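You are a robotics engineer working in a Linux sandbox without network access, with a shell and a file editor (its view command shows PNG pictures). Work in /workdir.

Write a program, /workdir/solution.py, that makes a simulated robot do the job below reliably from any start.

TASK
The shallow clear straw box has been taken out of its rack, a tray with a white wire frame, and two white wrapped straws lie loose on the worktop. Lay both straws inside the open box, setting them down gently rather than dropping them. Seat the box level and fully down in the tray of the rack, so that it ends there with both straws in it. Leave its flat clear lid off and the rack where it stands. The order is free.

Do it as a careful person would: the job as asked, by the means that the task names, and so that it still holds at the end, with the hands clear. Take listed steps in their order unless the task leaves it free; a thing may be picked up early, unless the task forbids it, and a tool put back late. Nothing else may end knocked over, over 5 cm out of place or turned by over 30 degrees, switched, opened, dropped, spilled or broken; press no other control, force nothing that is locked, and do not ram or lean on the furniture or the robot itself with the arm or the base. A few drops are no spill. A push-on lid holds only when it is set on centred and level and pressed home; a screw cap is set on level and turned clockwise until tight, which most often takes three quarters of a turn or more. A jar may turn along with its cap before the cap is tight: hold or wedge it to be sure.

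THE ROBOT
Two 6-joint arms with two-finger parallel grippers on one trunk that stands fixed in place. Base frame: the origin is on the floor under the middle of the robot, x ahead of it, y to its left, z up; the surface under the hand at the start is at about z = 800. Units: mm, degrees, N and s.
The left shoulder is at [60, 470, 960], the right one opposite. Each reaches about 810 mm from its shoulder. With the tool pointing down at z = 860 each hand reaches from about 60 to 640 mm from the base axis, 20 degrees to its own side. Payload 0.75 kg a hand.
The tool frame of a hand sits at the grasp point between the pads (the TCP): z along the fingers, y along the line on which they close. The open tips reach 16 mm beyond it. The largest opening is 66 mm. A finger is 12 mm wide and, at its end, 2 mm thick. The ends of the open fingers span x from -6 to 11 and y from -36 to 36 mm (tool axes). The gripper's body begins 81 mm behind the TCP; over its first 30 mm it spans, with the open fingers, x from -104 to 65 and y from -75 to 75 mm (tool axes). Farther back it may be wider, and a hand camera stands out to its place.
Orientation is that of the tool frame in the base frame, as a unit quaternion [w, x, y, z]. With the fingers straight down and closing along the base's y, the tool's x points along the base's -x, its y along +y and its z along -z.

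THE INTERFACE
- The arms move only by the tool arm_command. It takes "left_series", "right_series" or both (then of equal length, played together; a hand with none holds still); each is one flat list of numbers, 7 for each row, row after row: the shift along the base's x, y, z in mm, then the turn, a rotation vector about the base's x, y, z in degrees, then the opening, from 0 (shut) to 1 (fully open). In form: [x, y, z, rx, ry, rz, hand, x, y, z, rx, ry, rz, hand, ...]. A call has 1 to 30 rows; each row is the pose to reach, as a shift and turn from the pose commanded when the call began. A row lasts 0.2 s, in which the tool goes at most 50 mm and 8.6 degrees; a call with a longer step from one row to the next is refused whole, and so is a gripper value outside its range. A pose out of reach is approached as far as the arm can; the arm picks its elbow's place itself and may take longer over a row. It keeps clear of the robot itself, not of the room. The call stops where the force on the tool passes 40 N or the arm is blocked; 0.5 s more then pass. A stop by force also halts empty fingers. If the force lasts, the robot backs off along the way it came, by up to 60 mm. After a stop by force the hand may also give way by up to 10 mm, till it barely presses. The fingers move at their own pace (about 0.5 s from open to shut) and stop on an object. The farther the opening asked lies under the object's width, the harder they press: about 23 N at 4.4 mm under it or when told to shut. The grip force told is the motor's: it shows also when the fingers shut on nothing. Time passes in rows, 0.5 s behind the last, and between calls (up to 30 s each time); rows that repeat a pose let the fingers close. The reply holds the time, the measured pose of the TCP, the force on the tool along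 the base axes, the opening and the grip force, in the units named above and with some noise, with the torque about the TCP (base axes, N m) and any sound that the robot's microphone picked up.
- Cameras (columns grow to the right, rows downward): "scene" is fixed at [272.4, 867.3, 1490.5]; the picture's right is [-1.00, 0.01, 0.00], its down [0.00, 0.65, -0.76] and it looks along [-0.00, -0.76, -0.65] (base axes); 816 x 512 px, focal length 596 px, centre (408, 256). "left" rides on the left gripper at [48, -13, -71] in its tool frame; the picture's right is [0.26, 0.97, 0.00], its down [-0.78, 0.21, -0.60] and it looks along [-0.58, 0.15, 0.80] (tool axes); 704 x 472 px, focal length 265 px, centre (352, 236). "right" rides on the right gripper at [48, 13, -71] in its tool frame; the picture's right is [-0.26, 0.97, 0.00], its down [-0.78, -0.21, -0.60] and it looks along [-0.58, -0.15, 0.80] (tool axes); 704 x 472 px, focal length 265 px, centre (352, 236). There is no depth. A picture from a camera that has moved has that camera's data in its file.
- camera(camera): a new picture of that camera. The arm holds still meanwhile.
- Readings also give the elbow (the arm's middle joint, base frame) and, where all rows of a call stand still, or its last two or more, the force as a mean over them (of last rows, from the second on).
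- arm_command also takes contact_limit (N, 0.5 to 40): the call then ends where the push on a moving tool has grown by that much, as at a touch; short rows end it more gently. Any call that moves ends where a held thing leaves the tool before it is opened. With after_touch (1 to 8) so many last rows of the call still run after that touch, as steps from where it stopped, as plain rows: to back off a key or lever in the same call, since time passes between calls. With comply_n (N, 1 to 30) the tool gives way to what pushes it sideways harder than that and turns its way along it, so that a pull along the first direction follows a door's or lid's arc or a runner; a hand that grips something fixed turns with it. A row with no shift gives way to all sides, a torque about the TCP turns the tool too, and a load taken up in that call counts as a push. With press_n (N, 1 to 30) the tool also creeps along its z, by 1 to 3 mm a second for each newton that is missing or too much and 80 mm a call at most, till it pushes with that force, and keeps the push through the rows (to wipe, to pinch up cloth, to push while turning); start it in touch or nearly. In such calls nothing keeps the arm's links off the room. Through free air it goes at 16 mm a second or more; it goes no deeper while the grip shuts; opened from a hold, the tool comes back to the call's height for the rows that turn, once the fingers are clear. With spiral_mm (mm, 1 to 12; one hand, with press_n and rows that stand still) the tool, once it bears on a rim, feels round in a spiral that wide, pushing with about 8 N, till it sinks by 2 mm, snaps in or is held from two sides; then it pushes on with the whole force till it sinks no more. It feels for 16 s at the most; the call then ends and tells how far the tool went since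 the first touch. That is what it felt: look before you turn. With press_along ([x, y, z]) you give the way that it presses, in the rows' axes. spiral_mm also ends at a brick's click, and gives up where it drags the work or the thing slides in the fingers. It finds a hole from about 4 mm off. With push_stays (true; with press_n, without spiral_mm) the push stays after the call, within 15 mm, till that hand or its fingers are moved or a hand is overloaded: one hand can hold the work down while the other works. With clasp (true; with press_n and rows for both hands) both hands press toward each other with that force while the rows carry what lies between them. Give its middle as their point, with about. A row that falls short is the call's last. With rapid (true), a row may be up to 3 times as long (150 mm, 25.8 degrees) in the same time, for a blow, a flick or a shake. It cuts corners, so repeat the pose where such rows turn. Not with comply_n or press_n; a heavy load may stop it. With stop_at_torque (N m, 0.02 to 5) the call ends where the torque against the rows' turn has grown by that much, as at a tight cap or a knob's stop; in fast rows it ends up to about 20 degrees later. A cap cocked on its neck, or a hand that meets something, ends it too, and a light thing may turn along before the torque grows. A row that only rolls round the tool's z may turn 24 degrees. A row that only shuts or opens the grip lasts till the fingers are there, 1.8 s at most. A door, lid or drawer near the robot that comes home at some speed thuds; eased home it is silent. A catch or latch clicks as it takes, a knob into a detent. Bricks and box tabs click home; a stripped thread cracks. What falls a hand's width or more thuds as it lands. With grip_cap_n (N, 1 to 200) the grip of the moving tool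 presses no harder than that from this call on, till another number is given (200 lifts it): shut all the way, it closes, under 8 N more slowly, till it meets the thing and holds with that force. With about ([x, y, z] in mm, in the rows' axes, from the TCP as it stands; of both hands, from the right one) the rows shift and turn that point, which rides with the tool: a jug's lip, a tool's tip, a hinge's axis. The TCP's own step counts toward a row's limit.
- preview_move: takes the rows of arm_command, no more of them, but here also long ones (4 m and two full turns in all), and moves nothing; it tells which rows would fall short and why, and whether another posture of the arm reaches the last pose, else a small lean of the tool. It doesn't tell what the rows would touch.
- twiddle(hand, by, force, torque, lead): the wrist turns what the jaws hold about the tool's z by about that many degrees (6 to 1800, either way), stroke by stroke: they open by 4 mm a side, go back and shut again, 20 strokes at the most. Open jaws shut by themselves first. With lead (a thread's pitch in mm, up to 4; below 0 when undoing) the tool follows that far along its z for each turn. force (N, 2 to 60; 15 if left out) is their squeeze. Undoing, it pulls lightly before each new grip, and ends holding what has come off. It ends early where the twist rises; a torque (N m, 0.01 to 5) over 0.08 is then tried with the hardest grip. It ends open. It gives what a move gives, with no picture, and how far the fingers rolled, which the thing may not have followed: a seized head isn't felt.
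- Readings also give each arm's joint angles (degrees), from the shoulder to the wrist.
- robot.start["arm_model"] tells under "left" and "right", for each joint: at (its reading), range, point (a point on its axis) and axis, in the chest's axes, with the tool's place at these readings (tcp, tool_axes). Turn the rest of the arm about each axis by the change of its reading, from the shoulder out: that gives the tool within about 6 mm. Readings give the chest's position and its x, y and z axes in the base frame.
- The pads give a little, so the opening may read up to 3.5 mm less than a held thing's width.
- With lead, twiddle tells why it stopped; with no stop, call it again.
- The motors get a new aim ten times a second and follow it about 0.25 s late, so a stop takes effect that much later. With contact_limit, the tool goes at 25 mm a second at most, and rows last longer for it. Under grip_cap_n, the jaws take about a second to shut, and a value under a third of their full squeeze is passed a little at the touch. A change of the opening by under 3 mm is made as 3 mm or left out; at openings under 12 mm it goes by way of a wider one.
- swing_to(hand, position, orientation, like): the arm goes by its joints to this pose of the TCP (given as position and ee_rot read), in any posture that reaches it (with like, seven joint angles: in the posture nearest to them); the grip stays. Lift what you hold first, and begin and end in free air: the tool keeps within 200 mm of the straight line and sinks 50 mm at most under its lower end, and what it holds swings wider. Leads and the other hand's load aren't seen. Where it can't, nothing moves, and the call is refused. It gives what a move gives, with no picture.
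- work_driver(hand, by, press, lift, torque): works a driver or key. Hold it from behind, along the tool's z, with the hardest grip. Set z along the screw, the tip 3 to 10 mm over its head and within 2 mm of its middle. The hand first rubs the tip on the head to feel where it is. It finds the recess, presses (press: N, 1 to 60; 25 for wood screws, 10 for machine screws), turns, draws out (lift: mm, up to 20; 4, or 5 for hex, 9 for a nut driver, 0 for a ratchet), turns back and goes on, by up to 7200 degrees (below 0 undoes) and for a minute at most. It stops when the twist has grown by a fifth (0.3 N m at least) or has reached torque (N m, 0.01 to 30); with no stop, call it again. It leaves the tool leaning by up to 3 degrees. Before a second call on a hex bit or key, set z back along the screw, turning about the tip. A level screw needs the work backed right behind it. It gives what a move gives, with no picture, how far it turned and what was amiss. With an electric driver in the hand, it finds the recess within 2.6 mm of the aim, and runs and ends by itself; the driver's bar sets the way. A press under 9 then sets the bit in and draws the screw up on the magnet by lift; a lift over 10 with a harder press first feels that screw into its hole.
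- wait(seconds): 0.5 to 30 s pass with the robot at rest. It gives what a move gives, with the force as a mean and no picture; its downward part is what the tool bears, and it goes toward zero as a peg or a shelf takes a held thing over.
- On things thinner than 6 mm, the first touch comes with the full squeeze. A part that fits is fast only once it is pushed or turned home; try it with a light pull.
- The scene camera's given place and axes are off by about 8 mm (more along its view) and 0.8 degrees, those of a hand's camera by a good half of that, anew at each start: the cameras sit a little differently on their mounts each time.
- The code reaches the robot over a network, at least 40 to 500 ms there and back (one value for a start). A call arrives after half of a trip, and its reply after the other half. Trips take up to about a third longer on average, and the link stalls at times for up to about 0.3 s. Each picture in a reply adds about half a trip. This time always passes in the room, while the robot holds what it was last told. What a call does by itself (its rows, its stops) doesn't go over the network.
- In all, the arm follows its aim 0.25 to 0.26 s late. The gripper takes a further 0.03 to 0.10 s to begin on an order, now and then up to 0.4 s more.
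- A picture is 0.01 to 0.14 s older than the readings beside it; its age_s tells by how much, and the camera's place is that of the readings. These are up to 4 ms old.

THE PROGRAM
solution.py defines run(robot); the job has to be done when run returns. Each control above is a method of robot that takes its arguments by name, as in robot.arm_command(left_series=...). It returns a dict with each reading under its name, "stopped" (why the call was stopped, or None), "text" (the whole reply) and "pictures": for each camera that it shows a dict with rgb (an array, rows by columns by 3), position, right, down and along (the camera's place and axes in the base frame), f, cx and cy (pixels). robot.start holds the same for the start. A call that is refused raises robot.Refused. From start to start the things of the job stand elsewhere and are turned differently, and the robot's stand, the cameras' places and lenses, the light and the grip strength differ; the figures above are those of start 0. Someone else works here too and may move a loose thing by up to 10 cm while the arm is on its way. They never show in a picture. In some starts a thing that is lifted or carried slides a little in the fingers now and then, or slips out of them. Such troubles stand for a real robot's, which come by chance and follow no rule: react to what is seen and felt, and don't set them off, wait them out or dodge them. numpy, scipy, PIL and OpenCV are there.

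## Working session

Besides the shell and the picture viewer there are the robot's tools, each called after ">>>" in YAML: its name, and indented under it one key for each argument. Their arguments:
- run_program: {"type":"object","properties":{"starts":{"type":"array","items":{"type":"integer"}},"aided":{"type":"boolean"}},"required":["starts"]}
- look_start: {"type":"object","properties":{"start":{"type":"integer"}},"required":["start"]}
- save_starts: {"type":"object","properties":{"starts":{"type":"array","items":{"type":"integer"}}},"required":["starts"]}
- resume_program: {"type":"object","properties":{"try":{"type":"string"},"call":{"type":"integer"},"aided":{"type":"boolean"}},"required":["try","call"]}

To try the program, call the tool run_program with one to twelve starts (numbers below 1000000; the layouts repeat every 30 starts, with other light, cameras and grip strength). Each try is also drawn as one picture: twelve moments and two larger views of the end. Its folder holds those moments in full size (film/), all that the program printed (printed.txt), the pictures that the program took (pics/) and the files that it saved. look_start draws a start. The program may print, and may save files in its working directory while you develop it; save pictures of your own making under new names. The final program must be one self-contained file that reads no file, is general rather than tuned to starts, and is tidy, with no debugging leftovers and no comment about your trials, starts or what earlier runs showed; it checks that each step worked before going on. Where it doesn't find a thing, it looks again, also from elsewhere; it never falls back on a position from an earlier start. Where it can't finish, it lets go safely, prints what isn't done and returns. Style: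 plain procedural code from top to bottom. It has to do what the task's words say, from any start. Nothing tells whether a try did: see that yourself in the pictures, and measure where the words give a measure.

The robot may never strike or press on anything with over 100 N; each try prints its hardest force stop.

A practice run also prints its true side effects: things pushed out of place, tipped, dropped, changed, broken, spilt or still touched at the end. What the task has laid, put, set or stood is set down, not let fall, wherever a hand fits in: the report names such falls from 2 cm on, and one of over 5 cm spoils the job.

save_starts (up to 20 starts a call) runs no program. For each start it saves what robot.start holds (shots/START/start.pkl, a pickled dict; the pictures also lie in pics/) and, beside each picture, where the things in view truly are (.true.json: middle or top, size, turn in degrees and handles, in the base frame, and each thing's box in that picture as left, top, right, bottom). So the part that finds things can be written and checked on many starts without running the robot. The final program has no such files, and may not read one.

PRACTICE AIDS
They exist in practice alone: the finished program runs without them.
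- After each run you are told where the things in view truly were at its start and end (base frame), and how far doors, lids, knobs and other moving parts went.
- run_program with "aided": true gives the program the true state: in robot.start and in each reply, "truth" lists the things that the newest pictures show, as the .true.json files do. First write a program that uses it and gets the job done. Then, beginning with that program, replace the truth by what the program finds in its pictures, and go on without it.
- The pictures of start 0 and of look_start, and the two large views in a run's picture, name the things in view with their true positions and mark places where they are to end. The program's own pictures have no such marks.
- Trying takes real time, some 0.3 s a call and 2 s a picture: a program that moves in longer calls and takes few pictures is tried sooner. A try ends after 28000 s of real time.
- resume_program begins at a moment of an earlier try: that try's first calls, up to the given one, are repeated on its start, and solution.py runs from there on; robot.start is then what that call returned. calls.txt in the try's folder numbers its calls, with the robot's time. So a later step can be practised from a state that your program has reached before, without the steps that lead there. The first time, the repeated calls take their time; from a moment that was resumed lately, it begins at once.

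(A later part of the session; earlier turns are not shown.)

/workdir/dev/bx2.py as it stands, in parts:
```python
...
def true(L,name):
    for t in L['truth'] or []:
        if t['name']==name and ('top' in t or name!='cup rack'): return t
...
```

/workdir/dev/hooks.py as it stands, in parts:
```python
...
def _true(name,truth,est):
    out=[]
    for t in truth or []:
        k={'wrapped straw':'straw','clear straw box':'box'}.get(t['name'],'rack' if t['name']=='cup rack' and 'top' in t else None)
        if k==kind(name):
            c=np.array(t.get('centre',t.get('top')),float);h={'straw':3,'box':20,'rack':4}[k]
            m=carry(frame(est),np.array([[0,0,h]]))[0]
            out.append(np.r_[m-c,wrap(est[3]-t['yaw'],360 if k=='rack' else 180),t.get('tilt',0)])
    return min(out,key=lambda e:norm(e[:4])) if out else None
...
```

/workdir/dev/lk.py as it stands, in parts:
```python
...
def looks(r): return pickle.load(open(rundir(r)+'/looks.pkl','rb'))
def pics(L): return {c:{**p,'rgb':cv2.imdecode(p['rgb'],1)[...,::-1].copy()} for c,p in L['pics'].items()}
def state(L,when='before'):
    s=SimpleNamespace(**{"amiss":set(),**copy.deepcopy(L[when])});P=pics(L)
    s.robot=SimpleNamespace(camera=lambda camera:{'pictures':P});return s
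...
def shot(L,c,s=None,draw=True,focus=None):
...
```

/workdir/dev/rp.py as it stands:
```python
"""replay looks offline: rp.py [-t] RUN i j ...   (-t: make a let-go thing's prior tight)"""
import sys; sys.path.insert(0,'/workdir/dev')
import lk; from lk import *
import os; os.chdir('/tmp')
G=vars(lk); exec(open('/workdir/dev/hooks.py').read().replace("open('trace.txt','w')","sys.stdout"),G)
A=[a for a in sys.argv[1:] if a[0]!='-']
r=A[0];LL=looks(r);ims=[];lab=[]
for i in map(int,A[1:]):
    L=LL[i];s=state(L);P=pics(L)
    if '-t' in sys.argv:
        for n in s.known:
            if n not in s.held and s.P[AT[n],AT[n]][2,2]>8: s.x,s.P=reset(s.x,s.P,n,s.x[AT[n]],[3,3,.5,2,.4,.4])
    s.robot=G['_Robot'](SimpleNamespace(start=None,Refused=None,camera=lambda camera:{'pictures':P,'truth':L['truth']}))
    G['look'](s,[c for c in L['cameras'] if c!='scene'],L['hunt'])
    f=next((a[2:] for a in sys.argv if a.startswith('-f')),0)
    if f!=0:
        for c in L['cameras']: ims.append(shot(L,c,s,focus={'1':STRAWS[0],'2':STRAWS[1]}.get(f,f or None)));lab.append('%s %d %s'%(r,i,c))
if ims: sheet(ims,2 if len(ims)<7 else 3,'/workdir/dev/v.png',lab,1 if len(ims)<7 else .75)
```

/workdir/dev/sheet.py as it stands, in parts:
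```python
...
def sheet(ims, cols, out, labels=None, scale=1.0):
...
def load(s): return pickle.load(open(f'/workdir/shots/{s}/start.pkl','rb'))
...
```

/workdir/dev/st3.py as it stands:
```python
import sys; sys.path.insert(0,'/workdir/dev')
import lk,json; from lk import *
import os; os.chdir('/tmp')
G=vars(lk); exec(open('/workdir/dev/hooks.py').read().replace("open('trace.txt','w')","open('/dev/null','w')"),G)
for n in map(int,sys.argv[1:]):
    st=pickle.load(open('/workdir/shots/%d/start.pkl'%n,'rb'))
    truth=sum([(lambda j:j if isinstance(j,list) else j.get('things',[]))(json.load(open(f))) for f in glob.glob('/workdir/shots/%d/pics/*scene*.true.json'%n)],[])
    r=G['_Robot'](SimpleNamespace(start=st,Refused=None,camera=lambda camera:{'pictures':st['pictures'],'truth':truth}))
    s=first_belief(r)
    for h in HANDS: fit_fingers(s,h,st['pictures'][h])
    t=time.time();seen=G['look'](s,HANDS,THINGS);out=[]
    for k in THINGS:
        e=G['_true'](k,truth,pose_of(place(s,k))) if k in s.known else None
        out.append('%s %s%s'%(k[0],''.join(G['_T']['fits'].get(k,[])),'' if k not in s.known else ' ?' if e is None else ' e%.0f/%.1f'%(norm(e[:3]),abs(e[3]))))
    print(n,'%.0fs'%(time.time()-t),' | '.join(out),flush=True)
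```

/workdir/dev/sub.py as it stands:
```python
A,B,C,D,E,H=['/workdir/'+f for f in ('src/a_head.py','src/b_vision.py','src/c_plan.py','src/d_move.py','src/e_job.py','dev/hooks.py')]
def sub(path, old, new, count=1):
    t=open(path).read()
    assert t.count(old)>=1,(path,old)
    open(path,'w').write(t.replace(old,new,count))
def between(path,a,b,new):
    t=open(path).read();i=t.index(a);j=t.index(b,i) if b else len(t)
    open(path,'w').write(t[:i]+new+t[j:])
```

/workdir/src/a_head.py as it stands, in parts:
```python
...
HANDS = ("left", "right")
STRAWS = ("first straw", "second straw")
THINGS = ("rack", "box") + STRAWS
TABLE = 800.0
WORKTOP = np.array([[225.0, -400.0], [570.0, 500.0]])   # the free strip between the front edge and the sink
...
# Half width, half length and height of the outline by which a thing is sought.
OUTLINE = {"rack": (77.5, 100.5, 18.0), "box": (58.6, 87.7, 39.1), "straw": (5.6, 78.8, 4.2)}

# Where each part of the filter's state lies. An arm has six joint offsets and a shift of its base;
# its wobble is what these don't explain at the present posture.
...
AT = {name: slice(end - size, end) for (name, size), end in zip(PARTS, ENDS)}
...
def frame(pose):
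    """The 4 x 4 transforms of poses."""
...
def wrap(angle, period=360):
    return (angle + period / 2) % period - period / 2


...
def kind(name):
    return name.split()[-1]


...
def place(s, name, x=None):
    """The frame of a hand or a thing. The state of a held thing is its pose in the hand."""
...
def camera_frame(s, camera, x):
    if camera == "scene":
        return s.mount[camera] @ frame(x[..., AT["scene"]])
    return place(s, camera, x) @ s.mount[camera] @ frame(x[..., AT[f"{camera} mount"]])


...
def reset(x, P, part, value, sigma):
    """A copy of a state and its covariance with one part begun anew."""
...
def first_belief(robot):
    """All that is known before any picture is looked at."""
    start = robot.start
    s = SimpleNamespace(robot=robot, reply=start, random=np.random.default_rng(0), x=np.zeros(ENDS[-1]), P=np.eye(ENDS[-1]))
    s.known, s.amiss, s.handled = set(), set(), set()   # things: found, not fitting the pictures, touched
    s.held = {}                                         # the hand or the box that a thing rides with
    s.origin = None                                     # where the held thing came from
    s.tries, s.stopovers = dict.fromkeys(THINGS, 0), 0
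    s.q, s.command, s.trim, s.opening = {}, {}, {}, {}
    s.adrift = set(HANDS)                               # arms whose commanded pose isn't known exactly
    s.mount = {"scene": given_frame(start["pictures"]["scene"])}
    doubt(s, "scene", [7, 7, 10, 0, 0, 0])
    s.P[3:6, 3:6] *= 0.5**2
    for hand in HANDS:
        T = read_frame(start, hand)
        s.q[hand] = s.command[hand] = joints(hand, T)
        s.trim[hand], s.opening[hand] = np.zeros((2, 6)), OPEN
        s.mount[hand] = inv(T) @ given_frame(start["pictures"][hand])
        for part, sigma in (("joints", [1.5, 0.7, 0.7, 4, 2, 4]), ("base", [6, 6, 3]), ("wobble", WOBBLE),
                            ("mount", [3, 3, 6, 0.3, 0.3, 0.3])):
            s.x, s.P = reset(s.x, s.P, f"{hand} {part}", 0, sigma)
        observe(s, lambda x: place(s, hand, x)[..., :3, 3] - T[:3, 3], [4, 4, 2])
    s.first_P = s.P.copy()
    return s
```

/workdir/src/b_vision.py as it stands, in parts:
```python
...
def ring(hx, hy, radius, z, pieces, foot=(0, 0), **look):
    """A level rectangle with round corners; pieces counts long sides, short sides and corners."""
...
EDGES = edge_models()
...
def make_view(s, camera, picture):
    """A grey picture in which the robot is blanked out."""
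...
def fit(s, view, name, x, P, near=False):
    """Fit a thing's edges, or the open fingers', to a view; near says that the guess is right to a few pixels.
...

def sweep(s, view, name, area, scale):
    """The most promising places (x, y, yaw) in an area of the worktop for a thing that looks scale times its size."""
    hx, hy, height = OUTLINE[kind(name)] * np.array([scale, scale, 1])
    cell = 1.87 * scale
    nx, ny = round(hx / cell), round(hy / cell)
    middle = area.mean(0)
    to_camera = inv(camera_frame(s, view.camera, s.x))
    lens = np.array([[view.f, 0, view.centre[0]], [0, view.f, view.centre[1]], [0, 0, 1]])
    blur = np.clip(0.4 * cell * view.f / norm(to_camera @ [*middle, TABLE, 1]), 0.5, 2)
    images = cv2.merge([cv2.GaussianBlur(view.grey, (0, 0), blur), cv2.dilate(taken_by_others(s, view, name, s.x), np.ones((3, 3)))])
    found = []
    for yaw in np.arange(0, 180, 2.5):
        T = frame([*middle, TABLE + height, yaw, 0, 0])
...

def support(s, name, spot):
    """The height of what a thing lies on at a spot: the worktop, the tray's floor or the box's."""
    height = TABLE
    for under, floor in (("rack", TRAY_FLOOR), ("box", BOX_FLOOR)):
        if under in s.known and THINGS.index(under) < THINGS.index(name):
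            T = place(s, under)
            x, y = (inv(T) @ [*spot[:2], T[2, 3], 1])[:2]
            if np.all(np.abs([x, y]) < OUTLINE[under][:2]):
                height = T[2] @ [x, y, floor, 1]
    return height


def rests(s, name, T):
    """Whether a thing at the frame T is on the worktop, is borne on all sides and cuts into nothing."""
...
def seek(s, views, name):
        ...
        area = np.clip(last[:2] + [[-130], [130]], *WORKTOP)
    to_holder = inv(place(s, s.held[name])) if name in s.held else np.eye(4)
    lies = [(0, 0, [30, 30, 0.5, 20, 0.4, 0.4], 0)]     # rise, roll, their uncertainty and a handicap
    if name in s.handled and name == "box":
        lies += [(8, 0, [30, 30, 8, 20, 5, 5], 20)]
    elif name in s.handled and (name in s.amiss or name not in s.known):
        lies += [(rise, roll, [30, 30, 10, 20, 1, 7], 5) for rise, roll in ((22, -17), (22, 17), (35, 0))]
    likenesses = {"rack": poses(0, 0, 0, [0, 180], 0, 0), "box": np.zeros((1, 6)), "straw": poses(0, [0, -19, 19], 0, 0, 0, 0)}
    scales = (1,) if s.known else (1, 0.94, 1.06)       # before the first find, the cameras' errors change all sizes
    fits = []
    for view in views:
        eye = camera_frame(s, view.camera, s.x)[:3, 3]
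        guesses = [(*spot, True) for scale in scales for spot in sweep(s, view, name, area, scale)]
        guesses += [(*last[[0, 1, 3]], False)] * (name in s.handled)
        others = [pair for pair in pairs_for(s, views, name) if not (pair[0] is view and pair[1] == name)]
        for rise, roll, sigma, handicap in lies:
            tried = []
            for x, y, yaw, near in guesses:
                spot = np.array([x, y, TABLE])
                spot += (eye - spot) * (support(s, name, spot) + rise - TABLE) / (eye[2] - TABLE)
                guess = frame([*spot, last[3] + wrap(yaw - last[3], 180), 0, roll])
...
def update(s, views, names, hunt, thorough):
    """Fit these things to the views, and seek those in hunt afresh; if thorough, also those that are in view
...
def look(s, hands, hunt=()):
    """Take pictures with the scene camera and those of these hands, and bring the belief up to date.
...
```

>>> save_starts:
  starts: [1000,1001,1002,1003,1004,1005,1006,1007,1008,1009,1010,1011,1012,1013,1014,1015,1016,1017,1018,1019]

```text
shots/1000: start.pkl, pics/000_scene.true.json, pics/000_right.true.json, pics/000_left.true.json
shots/1001: start.pkl, pics/000_scene.true.json, pics/000_right.true.json, pics/000_left.true.json
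shots/1002: start.pkl, pics/000_scene.true.json, pics/000_right.true.json, pics/000_left.true.json
shots/1003: start.pkl, pics/000_scene.true.json, pics/000_right.true.json, pics/000_left.true.json
shots/1004: start.pkl, pics/000_scene.true.json, pics/000_right.true.json, pics/000_left.true.json
shots/1005: start.pkl, pics/000_scene.true.json, pics/000_right.true.json, pics/000_left.true.json
shots/1006: start.pkl, pics/000_scene.true.json, pics/000_right.true.json, pics/000_left.true.json
shots/1007: start.pkl, pics/000_scene.true.json, pics/000_right.true.json, pics/000_left.true.json
shots/1008: start.pkl, pics/000_scene.true.json, pics/000_right.true.json, pics/000_left.true.json
shots/1009: start.pkl, pics/000_scene.true.json, pics/000_right.true.json, pics/000_left.true.json
shots/1010: start.pkl, pics/000_scene.true.json, pics/000_right.true.json, pics/000_left.true.json
shots/1011: start.pkl, pics/000_scene.true.json, pics/000_right.true.json, pics/000_left.true.json
shots/1012: start.pkl, pics/000_scene.true.json, pics/000_right.true.json, pics/000_left.true.json
shots/1013: start.pkl, pics/000_scene.true.json, pics/000_right.true.json, pics/000_left.true.json
shots/1014: start.pkl, pics/000_scene.true.json, pics/000_right.true.json, pics/000_left.true.json
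shots/1015: start.pkl, pics/000_scene.true.json, pics/000_right.true.json, pics/000_left.true.json
shots/1016: start.pkl, pics/000_scene.true.json, pics/000_right.true.json, pics/000_left.true.json
shots/1017: start.pkl, pics/000_scene.true.json, pics/000_right.true.json, pics/000_left.true.json
shots/1018: start.pkl, pics/000_scene.true.json, pics/000_right.true.json, pics/000_left.true.json
shots/1019: start.pkl, pics/000_scene.true.json, pics/000_right.true.json, pics/000_left.true.json
```

>>> save_starts:
  starts: [1020,1021,1022,1023,1024,1025,1026,1027,1028,1029,1030,1031,1032,1033,1034,1035,1036,1037,1038,1039]

```text
shots/1020: start.pkl, pics/000_scene.true.json, pics/000_right.true.json, pics/000_left.true.json
shots/1021: start.pkl, pics/000_scene.true.json, pics/000_right.true.json, pics/000_left.true.json
shots/1022: start.pkl, pics/000_scene.true.json, pics/000_right.true.json, pics/000_left.true.json
shots/1023: start.pkl, pics/000_scene.true.json, pics/000_right.true.json, pics/000_left.true.json
shots/1024: start.pkl, pics/000_scene.true.json, pics/000_right.true.json, pics/000_left.true.json
shots/1025: start.pkl, pics/000_scene.true.json, pics/000_right.true.json, pics/000_left.true.json
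shots/1026: start.pkl, pics/000_scene.true.json, pics/000_right.true.json, pics/000_left.true.json
shots/1027: start.pkl, pics/000_scene.true.json, pics/000_right.true.json, pics/000_left.true.json
shots/1028: start.pkl, pics/000_scene.true.json, pics/000_right.true.json, pics/000_left.true.json
shots/1029: start.pkl, pics/000_scene.true.json, pics/000_right.true.json, pics/000_left.true.json
shots/1030: start.pkl, pics/000_scene.true.json, pics/000_right.true.json, pics/000_left.true.json
shots/1031: start.pkl, pics/000_scene.true.json, pics/000_right.true.json, pics/000_left.true.json
shots/1032: start.pkl, pics/000_scene.true.json, pics/000_right.true.json, pics/000_left.true.json
shots/1033: start.pkl, pics/000_scene.true.json, pics/000_right.true.json, pics/000_left.true.json
shots/1034: start.pkl, pics/000_scene.true.json, pics/000_right.true.json, pics/000_left.true.json
shots/1035: start.pkl, pics/000_scene.true.json, pics/000_right.true.json, pics/000_left.true.json
shots/1036: start.pkl, pics/000_scene.true.json, pics/000_right.true.json, pics/000_left.true.json
shots/1037: start.pkl, pics/000_scene.true.json, pics/000_right.true.json, pics/000_left.true.json
start 1038: the simulator could not run this start; take another
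shots/1039: start.pkl, pics/000_scene.true.json, pics/000_right.true.json, pics/000_left.true.json
```

```bash
cd /workdir && export OMP_NUM_THREADS=1 OPENBLAS_NUM_THREADS=1 && cat > /tmp/t.py <<'EOF'
import sys; sys.path.insert(0,'/workdir/dev')
from lk import *
L=looks('68s11')[0];s=state(L);P=pics(L)
look(s,HANDS,THINGS)
for c in P:
  v=make_view(s,c,P[c])
  sp=sweep(s,v,'box',WORKTOP,1);print(c,np.array(sp).round().tolist())
  for near in (True,False):
    f=fit(s,v,'box',*reset(s.x,s.P,'box',[385,20,TABLE,104,0,0],[30,30,.5,20,.4,.4]),near)
    print(near,round(f.score),f.x[AT['box']][[0,1,3]].round().tolist(),rests(s,'box',place(s,'box',f.x)))
EOF
python /tmp/t.py; (python dev/st3.py $(seq 1000 1018) > /tmp/b1.txt 2>&1 &) ; timeout 540 python dev/st3.py $(seq 1019 1037) 1039 > /tmp/b2.txt 2>&1; cat /tmp/b1.txt /tmp/b2.txt | cut -c1-230
```

```text
scene [[348.0, 56.0, 105.0], [547.0, -10.0, 0.0], [546.0, 96.0, 178.0], [545.0, 5.0, 0.0], [547.0, -331.0, 0.0], [227.0, 48.0, 2.0]]
True 52 [379.0, 21.0, 104.0] True
False 54 [379.0, 21.0, 104.0] True
left [[408.0, 53.0, 18.0], [427.0, 90.0, 110.0], [490.0, 488.0, 88.0], [428.0, 475.0, 5.0], [398.0, 448.0, 90.0], [444.0, 60.0, 5.0]]
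True 44 [385.0, 28.0, 104.0] True
False 45 [385.0, 28.0, 104.0] True
right [[247.0, -320.0, 175.0], [249.0, -297.0, 178.0], [296.0, -353.0, 95.0], [278.0, -350.0, 90.0], [258.0, -299.0, 10.0], [261.0, -325.0, 10.0]]
True 49 [394.0, 9.0, 103.0] True
False 50 [394.0, 9.0, 103.0] True
1000 23s r [125 71]|t300/0.9[279 143 55] e1/0.8 | b [121]|t244/0.9[231 78 4] e1/0.1 | f [38 38]|t112/1.0[99 74] e2/0.4 | s [39]|t118/1.0[105] e1/0.8
1001 22s r [177]|t347/1.0[327 174 106] e2/0.4 | b [108 32]|t211/0.9[194 67 34] e1/0.2 | f [40]|t85/1.0[73] e1/0.1 | s [40]|t103/1.0[95] e1/0.4
1002 22s r [205]|t371/1.0[355 233 106] e3/0.3 | b [98 61 50]|t197/1.0[182 79 72] e3/0.2 | f [38]|t85/1.0[75 53] e4/0.2 | s [20]|[69] e5/0.6
1003 18s r [174 68]|t362/1.0[343 168] e3/0.0 | b [142]|t309/1.0[294 53 47] e3/0.0 | f [40]|t100/1.0[86] e3/0.7 | s [38 37]|t54/1.0[44] e2/0.1
1004 34s r [73 69]|[199 134 23] e5/0.2 | b [150 133 61] e4/0.1 | f [55] e3/1.1 | s [20]
1005 19s r [161]|t318/0.8[300 193] e4/0.6 | b [76 31]|t232/1.0[218 94 91] e5/1.2 | f [38]|t120/1.0[107] e6/0.6 | s [35]|t65/1.0[52] e8/0.8
1006 19s r [162 81]|t319/1.0[301 185 100] e4/0.2 | b [146]|t327/1.0[311 78] e4/0.1 | f [44]|t142/1.0[129] e4/0.2 | s [40]|t116/1.0[103 91] e4/0.6
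1007 19s r [97]|t262/0.7[246 185] e4/0.2 | b [138 52]|t236/0.9[220 31 0] e5/0.0 | f [38]|t94/1.0[81] e5/0.3 | s [37]|t112/1.0[99] e5/0.4
1008 36s r [62 61]|[181 160 42] e2/0.4 | b [182 142 78] e3/0.8 | f [70 49 44] e5/0.1 | s [62 59 -10] e6/0.5
1009 18s r [184]|t325/1.0[307 166 47] e6/0.3 | b [118 59 46]|t282/1.0[265 138 136] e6/0.5 | f [35 32]|t80/1.0[68] e6/0.2 | s [32]|t99/1.0[87] e6/0.6
1010 20s r [116]|t220/0.6[204 182] e5/0.8 | b [57 41 28]|[158 114 89] e3/0.3 | f [36]|t106/1.0[92] e5/0.1 | s [35]|t78/1.0[64] e5/0.3
1011 19s r [124]|t271/1.0[253 174 53] e3/0.3 | b [106 50 36]|t291/1.0[277 102 68] e3/0.5 | f [39]|t100/1.0[88] e3/0.3 | s [36]|t97/1.0[84 66 65] e3/0.3
1012 20s r [162]|t310/0.9[291 154 101] e4/0.4 | b [123 69 42]|t249/1.0[232 124 86] e2/0.2 | f [36]|t100/1.0[88] e1/0.1 | s [38 38 35]|t116/1.0[102 62] e1/0.0
1013 22s r [139 76]|t253/1.0[238 151 76] e3/0.0 | b [103 37 36]|t226/0.9[212 68 -17] e4/0.2 | f [41]|t94/1.0[83 71] e4/0.6 | s [27]|t93/1.0[78 54] e5/0.4
1014 20s r [144]|t261/1.0[240 125] e5/0.6 | b [91 35 30]|t235/0.8[224 141 90] e3/0.8 | f [39]|t81/1.0[69 60 53] e5/0.9 | s [38]|t122/1.0[112] e3/1.2
1015 19s r [126]|t269/0.9[251 151 83] e6/0.5 | b [110 49 38]|t247/1.0[233 109 83] e5/0.8 | f [38 38]|t107/1.0[96] e3/0.8 | s [38]|t87/1.0[74] e2/0.4
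1016 20s r [142 39 37]|t289/1.0[271 143 118] e5/0.5 | b [137 56]|t300/1.0[284 147 135] e6/0.1 | f [37 37]|t113/1.0[100 74] e7/0.4 | s [38]|t109/1.0[97] e6/0.5
1017 21s r [191]|t350/1.0[332 201 72] e4/0.3 | b [46 29 24]|[135 29 24] e4/0.6 | f [41]|t101/1.0[88] e5/0.1 | s [26]|t99/1.0[89] e4/0.2
1019 25s r [125 78]|t258/0.8[242 164 1] e5/0.8 | b [48 30 27]|[125 40 9] e5/0.9 | f [36]|t59/1.0[54] e3/0.5 | s [33]|t89/1.0[76] e3/0.3
1020 38s r [63 54]|[216 214 152] e4/0.5 | b [133 66 42] e3/0.4 | f [75 46 30] e5/0.1 | s [53] e6/0.1
1021 19s r [171]|t349/1.0[327 206 14] e8/0.2 | b [113 69]|t213/0.9[201 52 33] e8/0.2 | f [41]|t89/1.0[81 73] e8/0.2 | s [39]|t91/1.0[78] e7/1.0
1022 18s r [122 55]|t225/1.0[206 103 62] e2/0.4 | b [123 123]|t263/1.0[253 60] e2/0.3 | f [38]|t66/1.0[54] e2/0.2 | s [34]|t90/1.0[78] e3/0.1
1023 20s r [128]|t286/1.0[268 182 139] e1/0.4 | b [126]|t286/1.0[272 100 96] e2/0.1 | f [39]|t101/1.0[92] e2/0.9 | s [39]|t119/1.0[106 89] e2/0.1
1024 19s r [161 93]|t296/1.0[275 164 81] e4/1.3 | b [75 39 24]|t181/1.0[162 69 66] e7/0.2 | f [38]|t70/1.0[57 57 24] e7/0.4 | s [37]|t110/1.0[104 52 48] e5/0.5
1025 20s r [194]|t349/1.0[332 190 10] e8/0.1 | b [65 18 17]|t298/1.0[285 117 101] e7/0.7 | f [39]|t105/1.0[95 64] e6/0.4 | s [39 39]|t119/1.0[106] e6/0.8
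1026 19s r [161]|t313/1.0[296 169 92] e5/0.2 | b [89]|t250/1.0[236 162 132] e4/0.4 | f [40 40]|t118/1.0[104] e5/0.1 | s [39]|t73/1.0[62 61] e5/0.1
1027 20s r [160 78]|t371/1.0[353 208 91] e6/0.7 | b [121 120 49]|t248/1.0[236 87 59] e6/0.4 | f [40]|t112/1.0[100] e5/0.4 | s [37]|t104/1.0[91] e4/0.0
1028 19s r [125]|t282/1.0[264 178] e5/0.7 | b [105 19 15]|t259/1.0[246 101 12] e2/0.5 | f [39]|t103/1.0[90] e3/1.3 | s [39]|t101/1.0[88] e4/0.8
1029 18s r [184]|t336/1.0[319 144 93] e7/0.0 | b [126 66]|t260/1.0[252 99 84] e7/0.6 | f [38]|t103/1.0[90] e7/0.4 | s [41 35]|t131/1.0[125] e7/0.2
1030 19s r [156 62]|t313/1.0[296 141] e5/0.6 | b [61 45 43]|t204/1.0[192 113 81] e5/1.8 | f [38]|t100/1.0[90] e2/0.9 | s [38]|t94/1.0[83] e2/0.4
1031 20s r [139 82]|t318/1.0[298 175 81] e3/0.6 | b [60 44 34]|t199/1.0[173 71 52] e5/0.2 | f [39]|t113/1.0[103 71] e2/0.8 | s [26]|t110/1.0[97] e3/0.5
1032 21s r [174 85]|t378/0.8[362 234 157] e1/0.2 | b [65 37]|t199/1.0[183 54 45] e1/0.1 | f [28]|t90/1.0[78] e2/0.0 | s [21]|[81] e2/0.2
1033 19s r [123]|t309/1.0[291 145 -1] e1/0.2 | b [120 119 52]|t243/1.0[224 87 85] e1/0.3 | f [37]|t80/1.0[68 62 51] e2/0.2 | s [37]|t93/1.0[82] e3/0.8
1034 19s r [158]|t301/0.9[283 153] e5/0.4 | b [101 38 20]|t228/0.8[215] e5/0.0 | f [40]|t71/1.0[62 49] e4/0.3 | s [37]|t103/1.0[90] e5/0.7
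1035 19s r [159]|t348/1.0[333 186 31] e3/0.2 | b [60 41 19]|t250/0.9[234 142 76] e3/0.1 | f [39]|t118/1.0[105] e2/0.5 | s [39]|t61/1.0[51] e2/0.6
1036 19s r [130]|t273/1.0[257 158 62] e1/0.1 | b [74 54 26]|t209/1.0[198 102 94] e2/0.5 | f [37]|t70/1.0[60] e4/0.6 | s [36]|t111/1.0[100] e3/0.9
1037 19s r [157]|t342/1.0[323 187 99] e2/0.3 | b [77 35 22]|t226/1.0[209 82 81] e2/0.3 | f [37]|t94/1.0[82] e2/0.9 | s [38]|t84/1.0[72] e1/0.3
1039 22s r [152]|t305/0.8[290 205] e7/0.5 | b [62 28 20]|t226/1.0[213 76 27] e6/0.8 | f [22 19]|t77/1.0[72 66] e20/1.1 | s []|[40 7] e1/0.2
```

```bash
cd /workdir && export OMP_NUM_THREADS=1 OPENBLAS_NUM_THREADS=1 && tail -1 /tmp/b1.txt | cut -c1-200; cat > /tmp/ed.py <<'EOF'
import sys; sys.path.insert(0,'/workdir/dev')
from sub import *
sub(B,'''def sweep(s, view, name, area, scale):
    """The most promising places (x, y, yaw) in an area of the worktop for a thing that looks scale times its size."""
    hx, hy, height = OUTLINE[kind(name)] * np.array([scale, scale, 1])
    cell = 1.87 * scale
''','''def sweep(s, view, name, area, hx, hy, height):
    """The most promising places (x, y, yaw) of a thing with this outline, within an area of the worktop."""
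    cell = 1.87
''')
sub(B,'''    scales = (1,) if s.known else (1, 0.94, 1.06)       # before the first find, the cameras' errors change all sizes
''','''    outlines = [OUTLINE[kind(name)]] + [BOX_BOTTOM] * (name == "box")
    if not s.known:                                     # before the first find, the cameras' errors change all sizes
        outlines = outlines * np.array([[1, 1, 1], [0.94, 0.94, 1], [1.06, 1.06, 1]])
''')
sub(B,'for scale in scales for spot in sweep(s, view, name, area, scale)]','for shape in outlines for spot in sweep(s, view, name, area, *shape)]')
sub(A,'''"straw": (5.6, 78.8, 4.2)}
''','''"straw": (5.6, 78.8, 4.2)}
BOX_BOTTOM = (57.0, 86.0, 4.0)
''')
sub(A,'''    s.first_P = s.P.copy()
    return s
''','''    s.first_x, s.first_P = s.x.copy(), s.P.copy()
    return s


def forget(s):
    """Give up all that the pictures have told."""
    s.x, s.P = s.first_x.copy(), s.first_P.copy()
    s.known, s.amiss, s.held = set(), set(), {}
''')
EOF
python /tmp/ed.py && python dev/rp.py 68s11 0
```

```text
1018 20s r [187]|t322/1.0[304 172] e7/0.6 | b [86 31]|t260/1.0[244 96 65] e5/0.7 | f [40]|t77/1.0[65] e5/0.2 | s [40]|t108/1.0[96] e2/0.2
   register left [ 5.1 -3.4  2.   2.2 -2.9 -2.6] 
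   register right [  6.9 -15.6   2.9   2.    0.9  -0.7] 
#3 LOOK 0 ['scene', 'left', 'right'] hunt ['rack', 'box', 'first straw', 'second straw'] 31.6s
     rack   slr [ 425.1 -185.6  800.   -90.     0.3   -0.4]  [125] | t372/1.0 [371 196 -11] ERR [ 13.2 -20.6  -0.   -1.    0. ]
     box    unknown [53 13] | [36 21 15]
     first  sl- [384.7 258.2 800.5  -5.8   0.1  -0.2]  [13 11] | [53 40 35] ERR [ 0.7 10.2  0.5  1.2  0. ]
     second sl- [315.  135.  799.5  86.5   0.   -0.4]  [13 11] | [29 -15 -21] ERR [-1.1  1.  -0.5  1.5  0. ]
```

```bash
cd /workdir && export OMP_NUM_THREADS=1 OPENBLAS_NUM_THREADS=1 && cat > /tmp/t.py <<'EOF'
import sys; sys.path.insert(0,'/workdir/dev')
from lk import *
L=looks('68s11')[0];s=state(L);P=pics(L)
v=make_view(s,'scene',P['scene'])
update(s,[v],['rack'],['rack'],False)
print(s.x[:12],np.sqrt(np.diag(s.P))[:12])
ims=[shot(L,'scene',s,focus='rack')]
s2=state(L);look(s2,HANDS,THINGS);print(s2.x[:12],np.sqrt(np.diag(s2.P))[:12])
ims+=[shot(L,c,s2,focus='rack') for c in P]
ims+=[shot(L,'scene',s2,draw=False,focus='rack'),shot(L,'scene',s2)]
sheet(ims,2,'/workdir/dev/v.png',list('abcdef'),1)
# which camera error puts the true rack on its picture?
s3=state(L);f=fit(s3,v,'rack',*reset(s3.x,s3.P,'rack',[412,-165,800,-89,0,0],[.5,.5,.5,.5,.4,.4]));print(f.score,f.x[:12])
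EOF
python /tmp/t.py
```

```text
[   0.     2.8    1.2   -0.1    0.     0.3  443.4 -200.   800.   -89.7    0.3   -0.3] [ 6.9  5.4  8.3  0.4  0.4  0.3 10.5 10.3  0.5  0.6  0.3  0.3]
[  -6.2   10.2  -16.1   -0.     0.3    0.1  425.1 -185.6  800.   -90.     0.3   -0.4] [4.4 3.5 3.2 0.2 0.3 0.2 3.6 3.1 0.5 0.3 0.2 0.2]
119.75062817699715 [  -2.4   14.5  -36.1   -0.2   -0.3   -0.2  412.1 -165.1  800.   -89.3    0.6   -0.6]
```

View /workdir/dev/v.png

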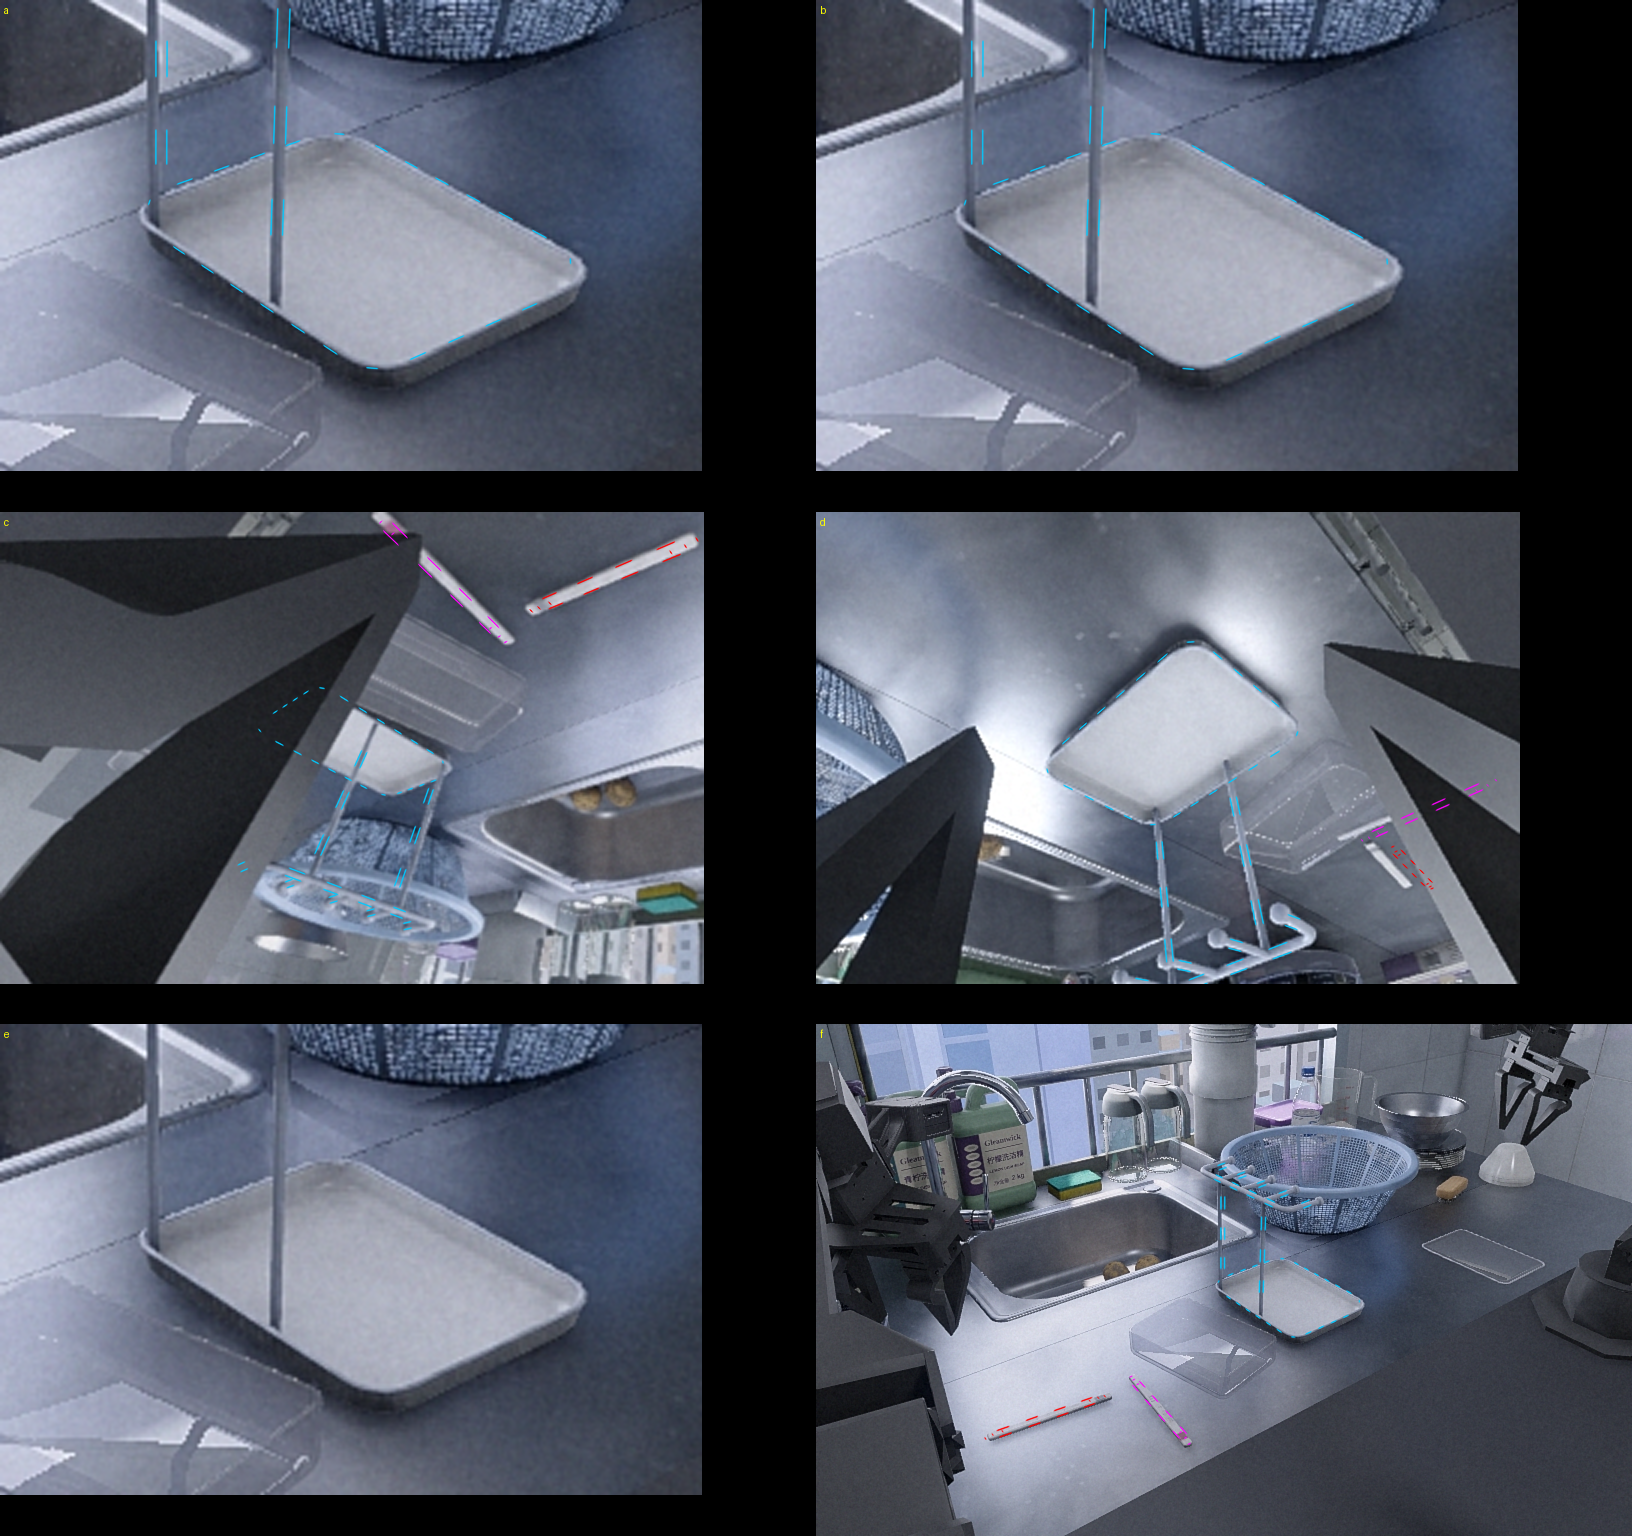

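```bash
cd /workdir && export OMP_NUM_THREADS=1 OPENBLAS_NUM_THREADS=1 && cat > /tmp/t.py <<'EOF'
import sys; sys.path.insert(0,'/workdir/dev')
from lk import *
L=looks('68s11')[0];s=state(L);P=pics(L)
v=make_view(s,'scene',P['scene'])
T={'box':[377,24,800,104,0,0],'first straw':[316,134,800,85,0,0],'second straw':[384,248,800,173,0,0],'rack':[412,-165,800,-89,0,0]}
for n,p in T.items(): s.x,s.P=reset(s.x,s.P,n,p,[.5,.5,.5,.5,.4,.4])
for n in list(T)[:3]:
    f=fit(s,v,n,s.x,s.P);s.x,s.P=f.x,f.P;print(n,round(f.score),s.x[:6])
s.known=set(T)
im=shot(L,'scene',s,focus='rack')
e=EDGES['rack'].copy();EDGES['rack'][:,6:9]=0
sheet([im,shot(L,'scene',s,focus='rack'),shot(L,'scene',s,focus='box'),shot(L,'scene',s)],2,'/workdir/dev/v.png',list('abcd'),1)
print(np.array(sweep(s,v,'rack',np.array([[380,-210],[450,-130]]),*OUTLINE['rack'])))
EOF
python /tmp/t.py
```

```text
box 61 [-5.   6.2  8.  -0.5  0.  -0.5]
first straw 28 [-5.1  2.2 10.3 -0.3  0.1 -0.7]
second straw 20 [-3.4  1.  10.2  0.   0.  -0.8]
[[ 411.1 -166.4   92.5]
 [ 384.9 -167.6   92.5]
 [ 412.1 -145.8   92.5]
 [ 435.6 -166.3   90. ]
 [ 385.1 -145.7    0. ]
 [ 385.1 -188.7    0. ]]
```

View /workdir/dev/v.png

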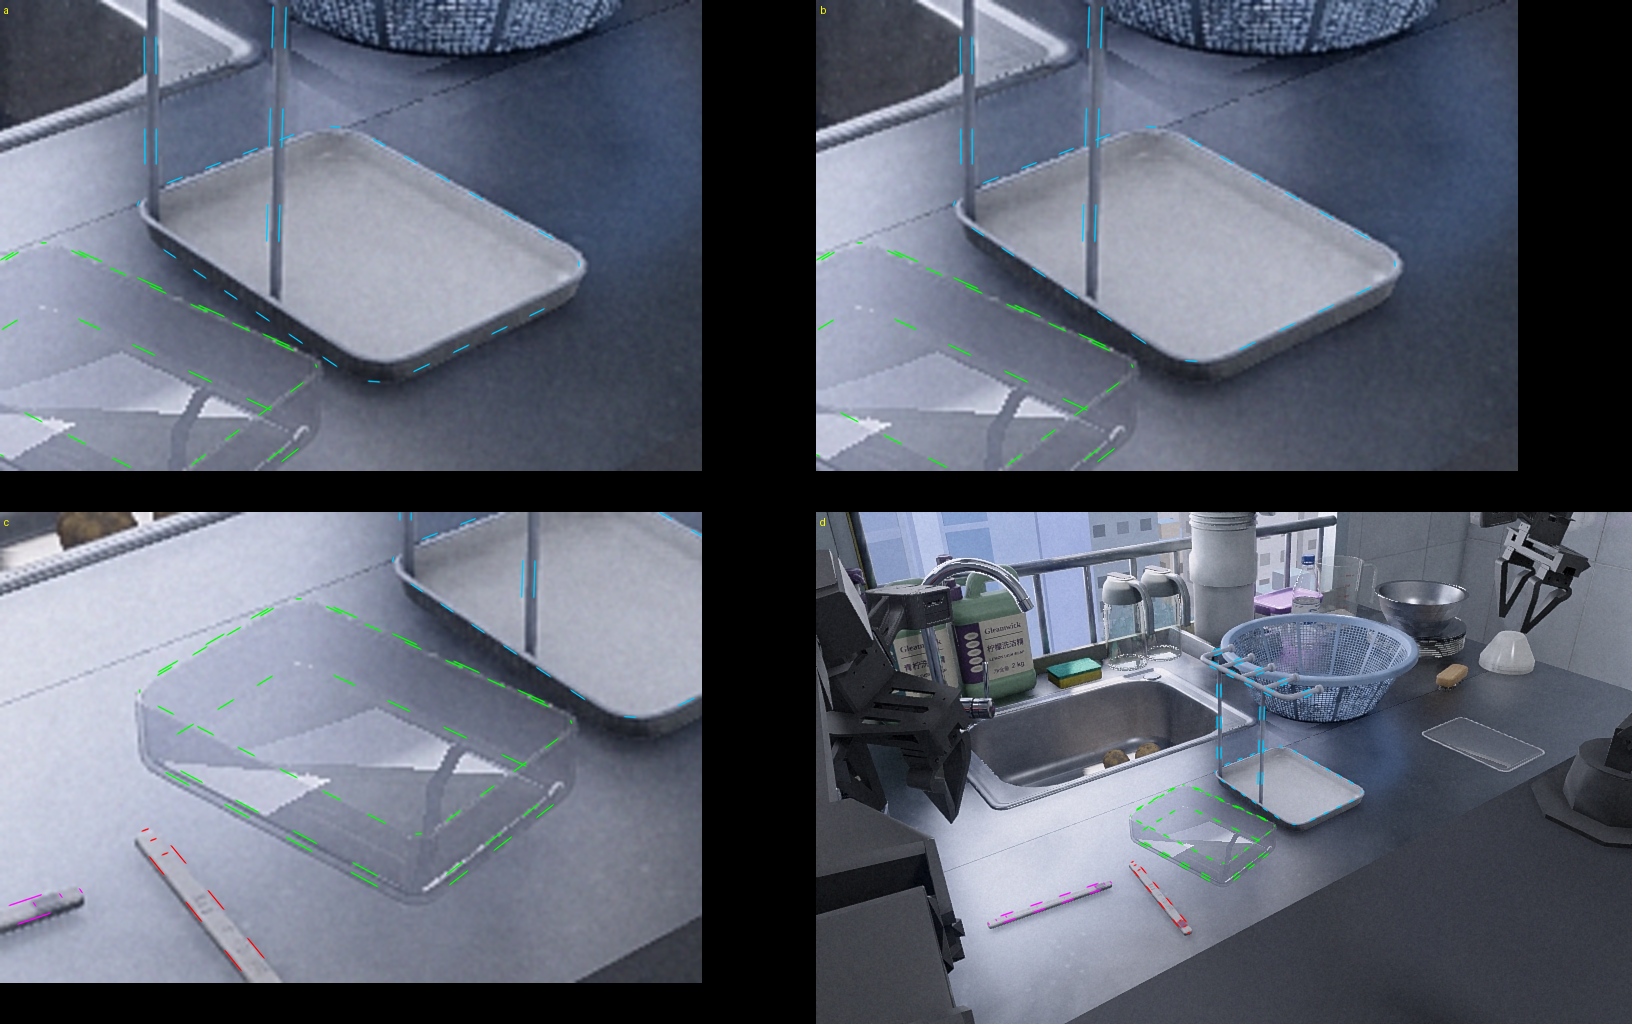

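```bash
cd /workdir && export OMP_NUM_THREADS=1 OPENBLAS_NUM_THREADS=1 && cat > dev/firsts.py <<'EOF'
"""scene pictures of all saved starts and of the first looks of runs, with the truth"""
import sys; sys.path.insert(0,'/workdir/dev')
import lk,json; from lk import *
def truth_of(tr):
    T={}
    for t in tr:
        k={'wrapped straw':'straw','clear straw box':'box'}.get(t['name'],'rack' if t['name']=='cup rack' and 'top' in t else None)
        if k:
            c=t.get('centre',t.get('top'));p=[c[0],c[1],800,t['yaw'],0,0]
            if k=='straw': k=STRAWS[0] if STRAWS[0] not in T or norm(np.subtract(T[STRAWS[0]],p))<3 else STRAWS[1]
            T[k]=p
    return T
def firsts():
    for d in sorted(glob.glob('/workdir/shots/*'),key=lambda d:int(d.split('/')[-1])):
        try: st=pickle.load(open(d+'/start.pkl','rb'))
        except FileNotFoundError: continue
        tr=sum([(lambda j:j if isinstance(j,list) else j.get('things',[]))(json.load(open(f))) for f in glob.glob(d+'/pics/*scene*.true.json')],[])
        s=first_belief(SimpleNamespace(start=st))
        yield d.split('/')[-1],s,make_view(s,'scene',st['pictures']['scene']),truth_of(tr)
    L=looks('68s11')[0];s=state(L)
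    yield 'r11',s,make_view(s,'scene',pics(L)['scene']),truth_of(L['truth'])
EOF
cat > /tmp/t.py <<'EOF'
import sys; sys.path.insert(0,'/workdir/dev')
from firsts import *
src=open('/workdir/src/b_vision.py').read();i=src.index('def sweep');exec(src[i:src.index('def support')].replace('< 6:','< 30:'),vars(lk));sweep=lk.sweep
def rank(sp,p,tol=25):
    return next((k for k,(x,y,a) in enumerate(sp) if np.hypot(x-p[0],y-p[1])<tol and abs(wrap(a-p[3],180))<7),99)
out=[]
for k,(n,s,v,T) in enumerate(firsts()):
    if k%2!=int(sys.argv[1]) or 'rack' not in T or 'box' not in T: continue
    r=[rank(sweep(s,v,'rack',WORKTOP,*o),T['rack']) for o in (OUTLINE['rack'],(73,94.5,18))]
    b=[rank(sweep(s,v,'box',WORKTOP,*o),T['box']) for o in (OUTLINE['box'],BOX_BOTTOM)]
    if r[0]>1 or b[0]>3: print(n,r,b,flush=True)
EOF
(python /tmp/t.py 0 > /tmp/b1.txt 2>&1 &); python /tmp/t.py 1 > /tmp/b2.txt 2>&1; sleep 15; cat /tmp/b1.txt /tmp/b2.txt
```

```text
22 [99, 99] [0, 0]
26 [6, 2] [0, 0]
34 [99, 0] [99, 28]
36 [0, 10] [11, 6]
1006 [6, 2] [0, 0]
1008 [4, 0] [0, 0]
1014 [0, 1] [6, 27]
1016 [6, 1] [0, 99]
11 [7, 1] [6, 5]
25 [2, 4] [0, 99]
29 [99, 99] [21, 1]
31 [2, 0] [0, 0]
1005 [3, 0] [0, 0]
1015 [8, 13] [0, 0]
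1019 [0, 99] [16, 0]
r11 [11, 1] [6, 3]
```

```bash
cd /workdir && export OMP_NUM_THREADS=1 OPENBLAS_NUM_THREADS=1 && cat > /tmp/t.py <<'EOF'
import sys; sys.path.insert(0,'/workdir/dev')
from firsts import *
old=EDGES['rack'];wires=old[24:]
R=lambda pieces,**k:ring(77,100,23.2,18.7,pieces,bulge=1.2,**k)
F=(-5.4,-15.7)
V={'old':old,
 'a':R((4,3,1),foot=F,other=.6,chance=.7)+R((4,3,1),other=.3,chance=.6),
 'b':R((4,3,0),foot=F,other=.6,chance=.6)+R((5,4,1),other=.4,chance=.7),
 'c':R((3,2,0),foot=F,other=.6,chance=.7)+R((6,4,1),other=.4,chance=.7),
 'rim':R((6,4,1),other=.5,chance=.75)}
V={k:v if k=='old' else np.vstack([v,wires]) for k,v in V.items()}
res={k:[] for k in V}
for k,(n,s,v,T) in enumerate(firsts()):
    if 'rack' not in T or 'box' not in T: continue
    x0,P0=s.x.copy(),s.P.copy()
    for m,p in T.items(): s.x,s.P=reset(s.x,s.P,m,p,[.5,.5,.5,.5,.4,.4])
    for m in ('box',)+STRAWS:
        if m in T: f=fit(s,v,m,s.x,s.P);s.x,s.P=f.x,f.P
    s.known=set(T)-{'rack'};cal=s.x.copy();row=[]
    for key,e in V.items():
        lk.EDGES['rack']=e
        f=fit(s,v,'rack',*reset(cal,P0,'rack',T['rack'],[30,30,.5,20,.4,.4]))
        g=fit(s,v,'rack',*reset(cal,P0,'rack',np.add(T['rack'],[0,0,0,180,0,0]),[30,30,.5,20,.4,.4]))
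        # error of the rack as seen from the calibrated camera
        Tc=inv(camera_frame(s,'scene',f.x))@place(s,'rack',f.x);Tt=inv(camera_frame(s,'scene',cal))@frame(T['rack'])
        d=Tc[:3,3]-Tt[:3,3];ray=Tt[:3,3]/norm(Tt[:3,3]);along=d@ray
        res[key].append([f.score,g.score,along,norm(d-along*ray),wrap(f.x[AT['rack']][3]-T['rack'][3])]);row.append('%s %3d/%3d %+3.0f %3.1f'%(key,f.score,g.score,along,norm(d-along*ray)))
    if res['old'][-1][0]<110 or abs(res['old'][-1][2])>18: print(n,' | '.join(row))
for key,r in res.items():
    r=np.array(r);print(key,'score pct',np.percentile(r[:,0],[5,25,50]),'margin',np.percentile(r[:,0]-r[:,1],[0,5,50]),'along',np.percentile(r[:,2],[2,16,50,84,98]),'side',np.percentile(r[:,3],[50,90,98]),'yaw %.2f'%np.percentile(abs(r[:,4]),90))
EOF
python /tmp/t.py
```

```text
1 old 142/ 84 -21 2.2 | a 178/101 -23 2.3 | b 177/115 -23 2.4 | c 169/108 -23 2.4 | rim 141/ 79 -23 2.4
3 old 109/ 52  +2 1.1 | a 129/ 68  +2 1.0 | b 128/ 85  +2 1.2 | c 126/ 80  +2 1.2 | rim 102/ 53  -6 2.8
11 old  90/ 77 +50 5.1 | a 134/119  -7 1.7 | b 143/129  -5 1.6 | c 142/126  -5 1.7 | rim 116/101  -4 1.6
21 old  91/ 83 +18 2.0 | a 135/ 79  -2 0.2 | b 144/119  -1 0.2 | c 142/121  -1 0.2 | rim 113/ 91  -2 0.3
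22 old  63/ 33  -4 6.7 | a  73/ 37  -2 1.8 | b  76/ 43  -7 5.8 | c  75/ 41  -5 1.4 | rim  65/ 34  -5 1.4
25 old  81/ 71  -8 0.1 | a 139/121  -7 0.6 | b 148/135  -7 0.6 | c 146/136  -7 0.5 | rim 111/ 94  -6 0.6
31 old 109/ 67  +1 0.3 | a 133/ 93  +3 0.4 | b 124/100  -4 1.2 | c 129/ 95  -9 1.8 | rim 102/ 66 -13 2.2
34 old 107/ 63  -1 1.4 | a 125/ 78  -2 1.9 | b 128/ 86  -4 2.2 | c 124/ 83  -4 2.3 | rim  93/ 55  -5 2.6
35 old  97/ 68 -19 8.8 | a 137/108 -21 8.5 | b 135/103 -21 8.5 | c 134/101 -21 8.5 | rim  97/ 72 -22 8.4
1004 old  73/ 66 +42 5.1 | a 109/ 73 +10 1.1 | b 112/ 89  +9 0.4 | c 109/ 92  +9 0.9 | rim  91/ 72 +11 0.6
1007 old  87/ 63  -2 1.4 | a 146/119  -2 1.1 | b 152/128  -3 1.0 | c 146/117  -3 1.0 | rim 114/ 87  -3 1.0
1008 old  62/ 55  +7 6.4 | a  90/ 87 -15 3.9 | b  98/ 93 -15 3.9 | c 100/ 95 -15 3.9 | rim  71/ 67 -15 3.9
1020 old  53/ 54 +27 3.6 | a 109/ 93  +7 4.0 | b 116/104  +7 4.0 | c 109/ 94  +8 3.9 | rim  82/ 67  +7 3.9
1024 old 155/ 87 +25 11.1 | a 196/127 +26 11.0 | b 197/128 +26 11.0 | c 192/119 +26 11.0 | rim 150/ 77 +26 11.0
1030 old 153/ 62 -24 8.3 | a 199/102 -23 8.6 | b 196/ 94 -23 8.4 | c 190/ 90 -23 8.4 | rim 149/ 56 -24 8.4
r11 old 122/ 76 +48 4.8 | a 158/119  -8 1.9 | b 168/128  -7 1.9 | c 168/114  -7 1.9 | rim 140/100  -7 1.8
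old score pct [ 80.7 125.4 146.3] margin [-0.8  9.  73.8] along [-19.8  -3.7   0.    4.5  44.3] side [ 1.2  5.9 21.2] yaw 0.73
a score pct [124.5 153.4 182.5] margin [ 3.5 19.2 71.8] along [-22.   -5.7  -1.1   2.5  15.1] side [ 1.1  5.4 20.2] yaw 0.59
b score pct [124.4 152.5 183.8] margin [ 4.5 19.8 69.3] along [-21.8  -5.5  -1.5   2.4  15.3] side [ 1.2  5.8 20. ] yaw 0.72
c score pct [123.8 147.4 182.4] margin [ 4.5 16.4 74.2] along [-22.2  -6.1  -1.6   2.4  15.3] side [ 1.3  5.5 20. ] yaw 0.58
rim score pct [ 93.4 117.3 147.4] margin [ 4.  18.8 72.2] along [-22.6  -6.2  -1.8   2.9  15.2] side [ 1.3  5.7 19.9] yaw 0.60
```

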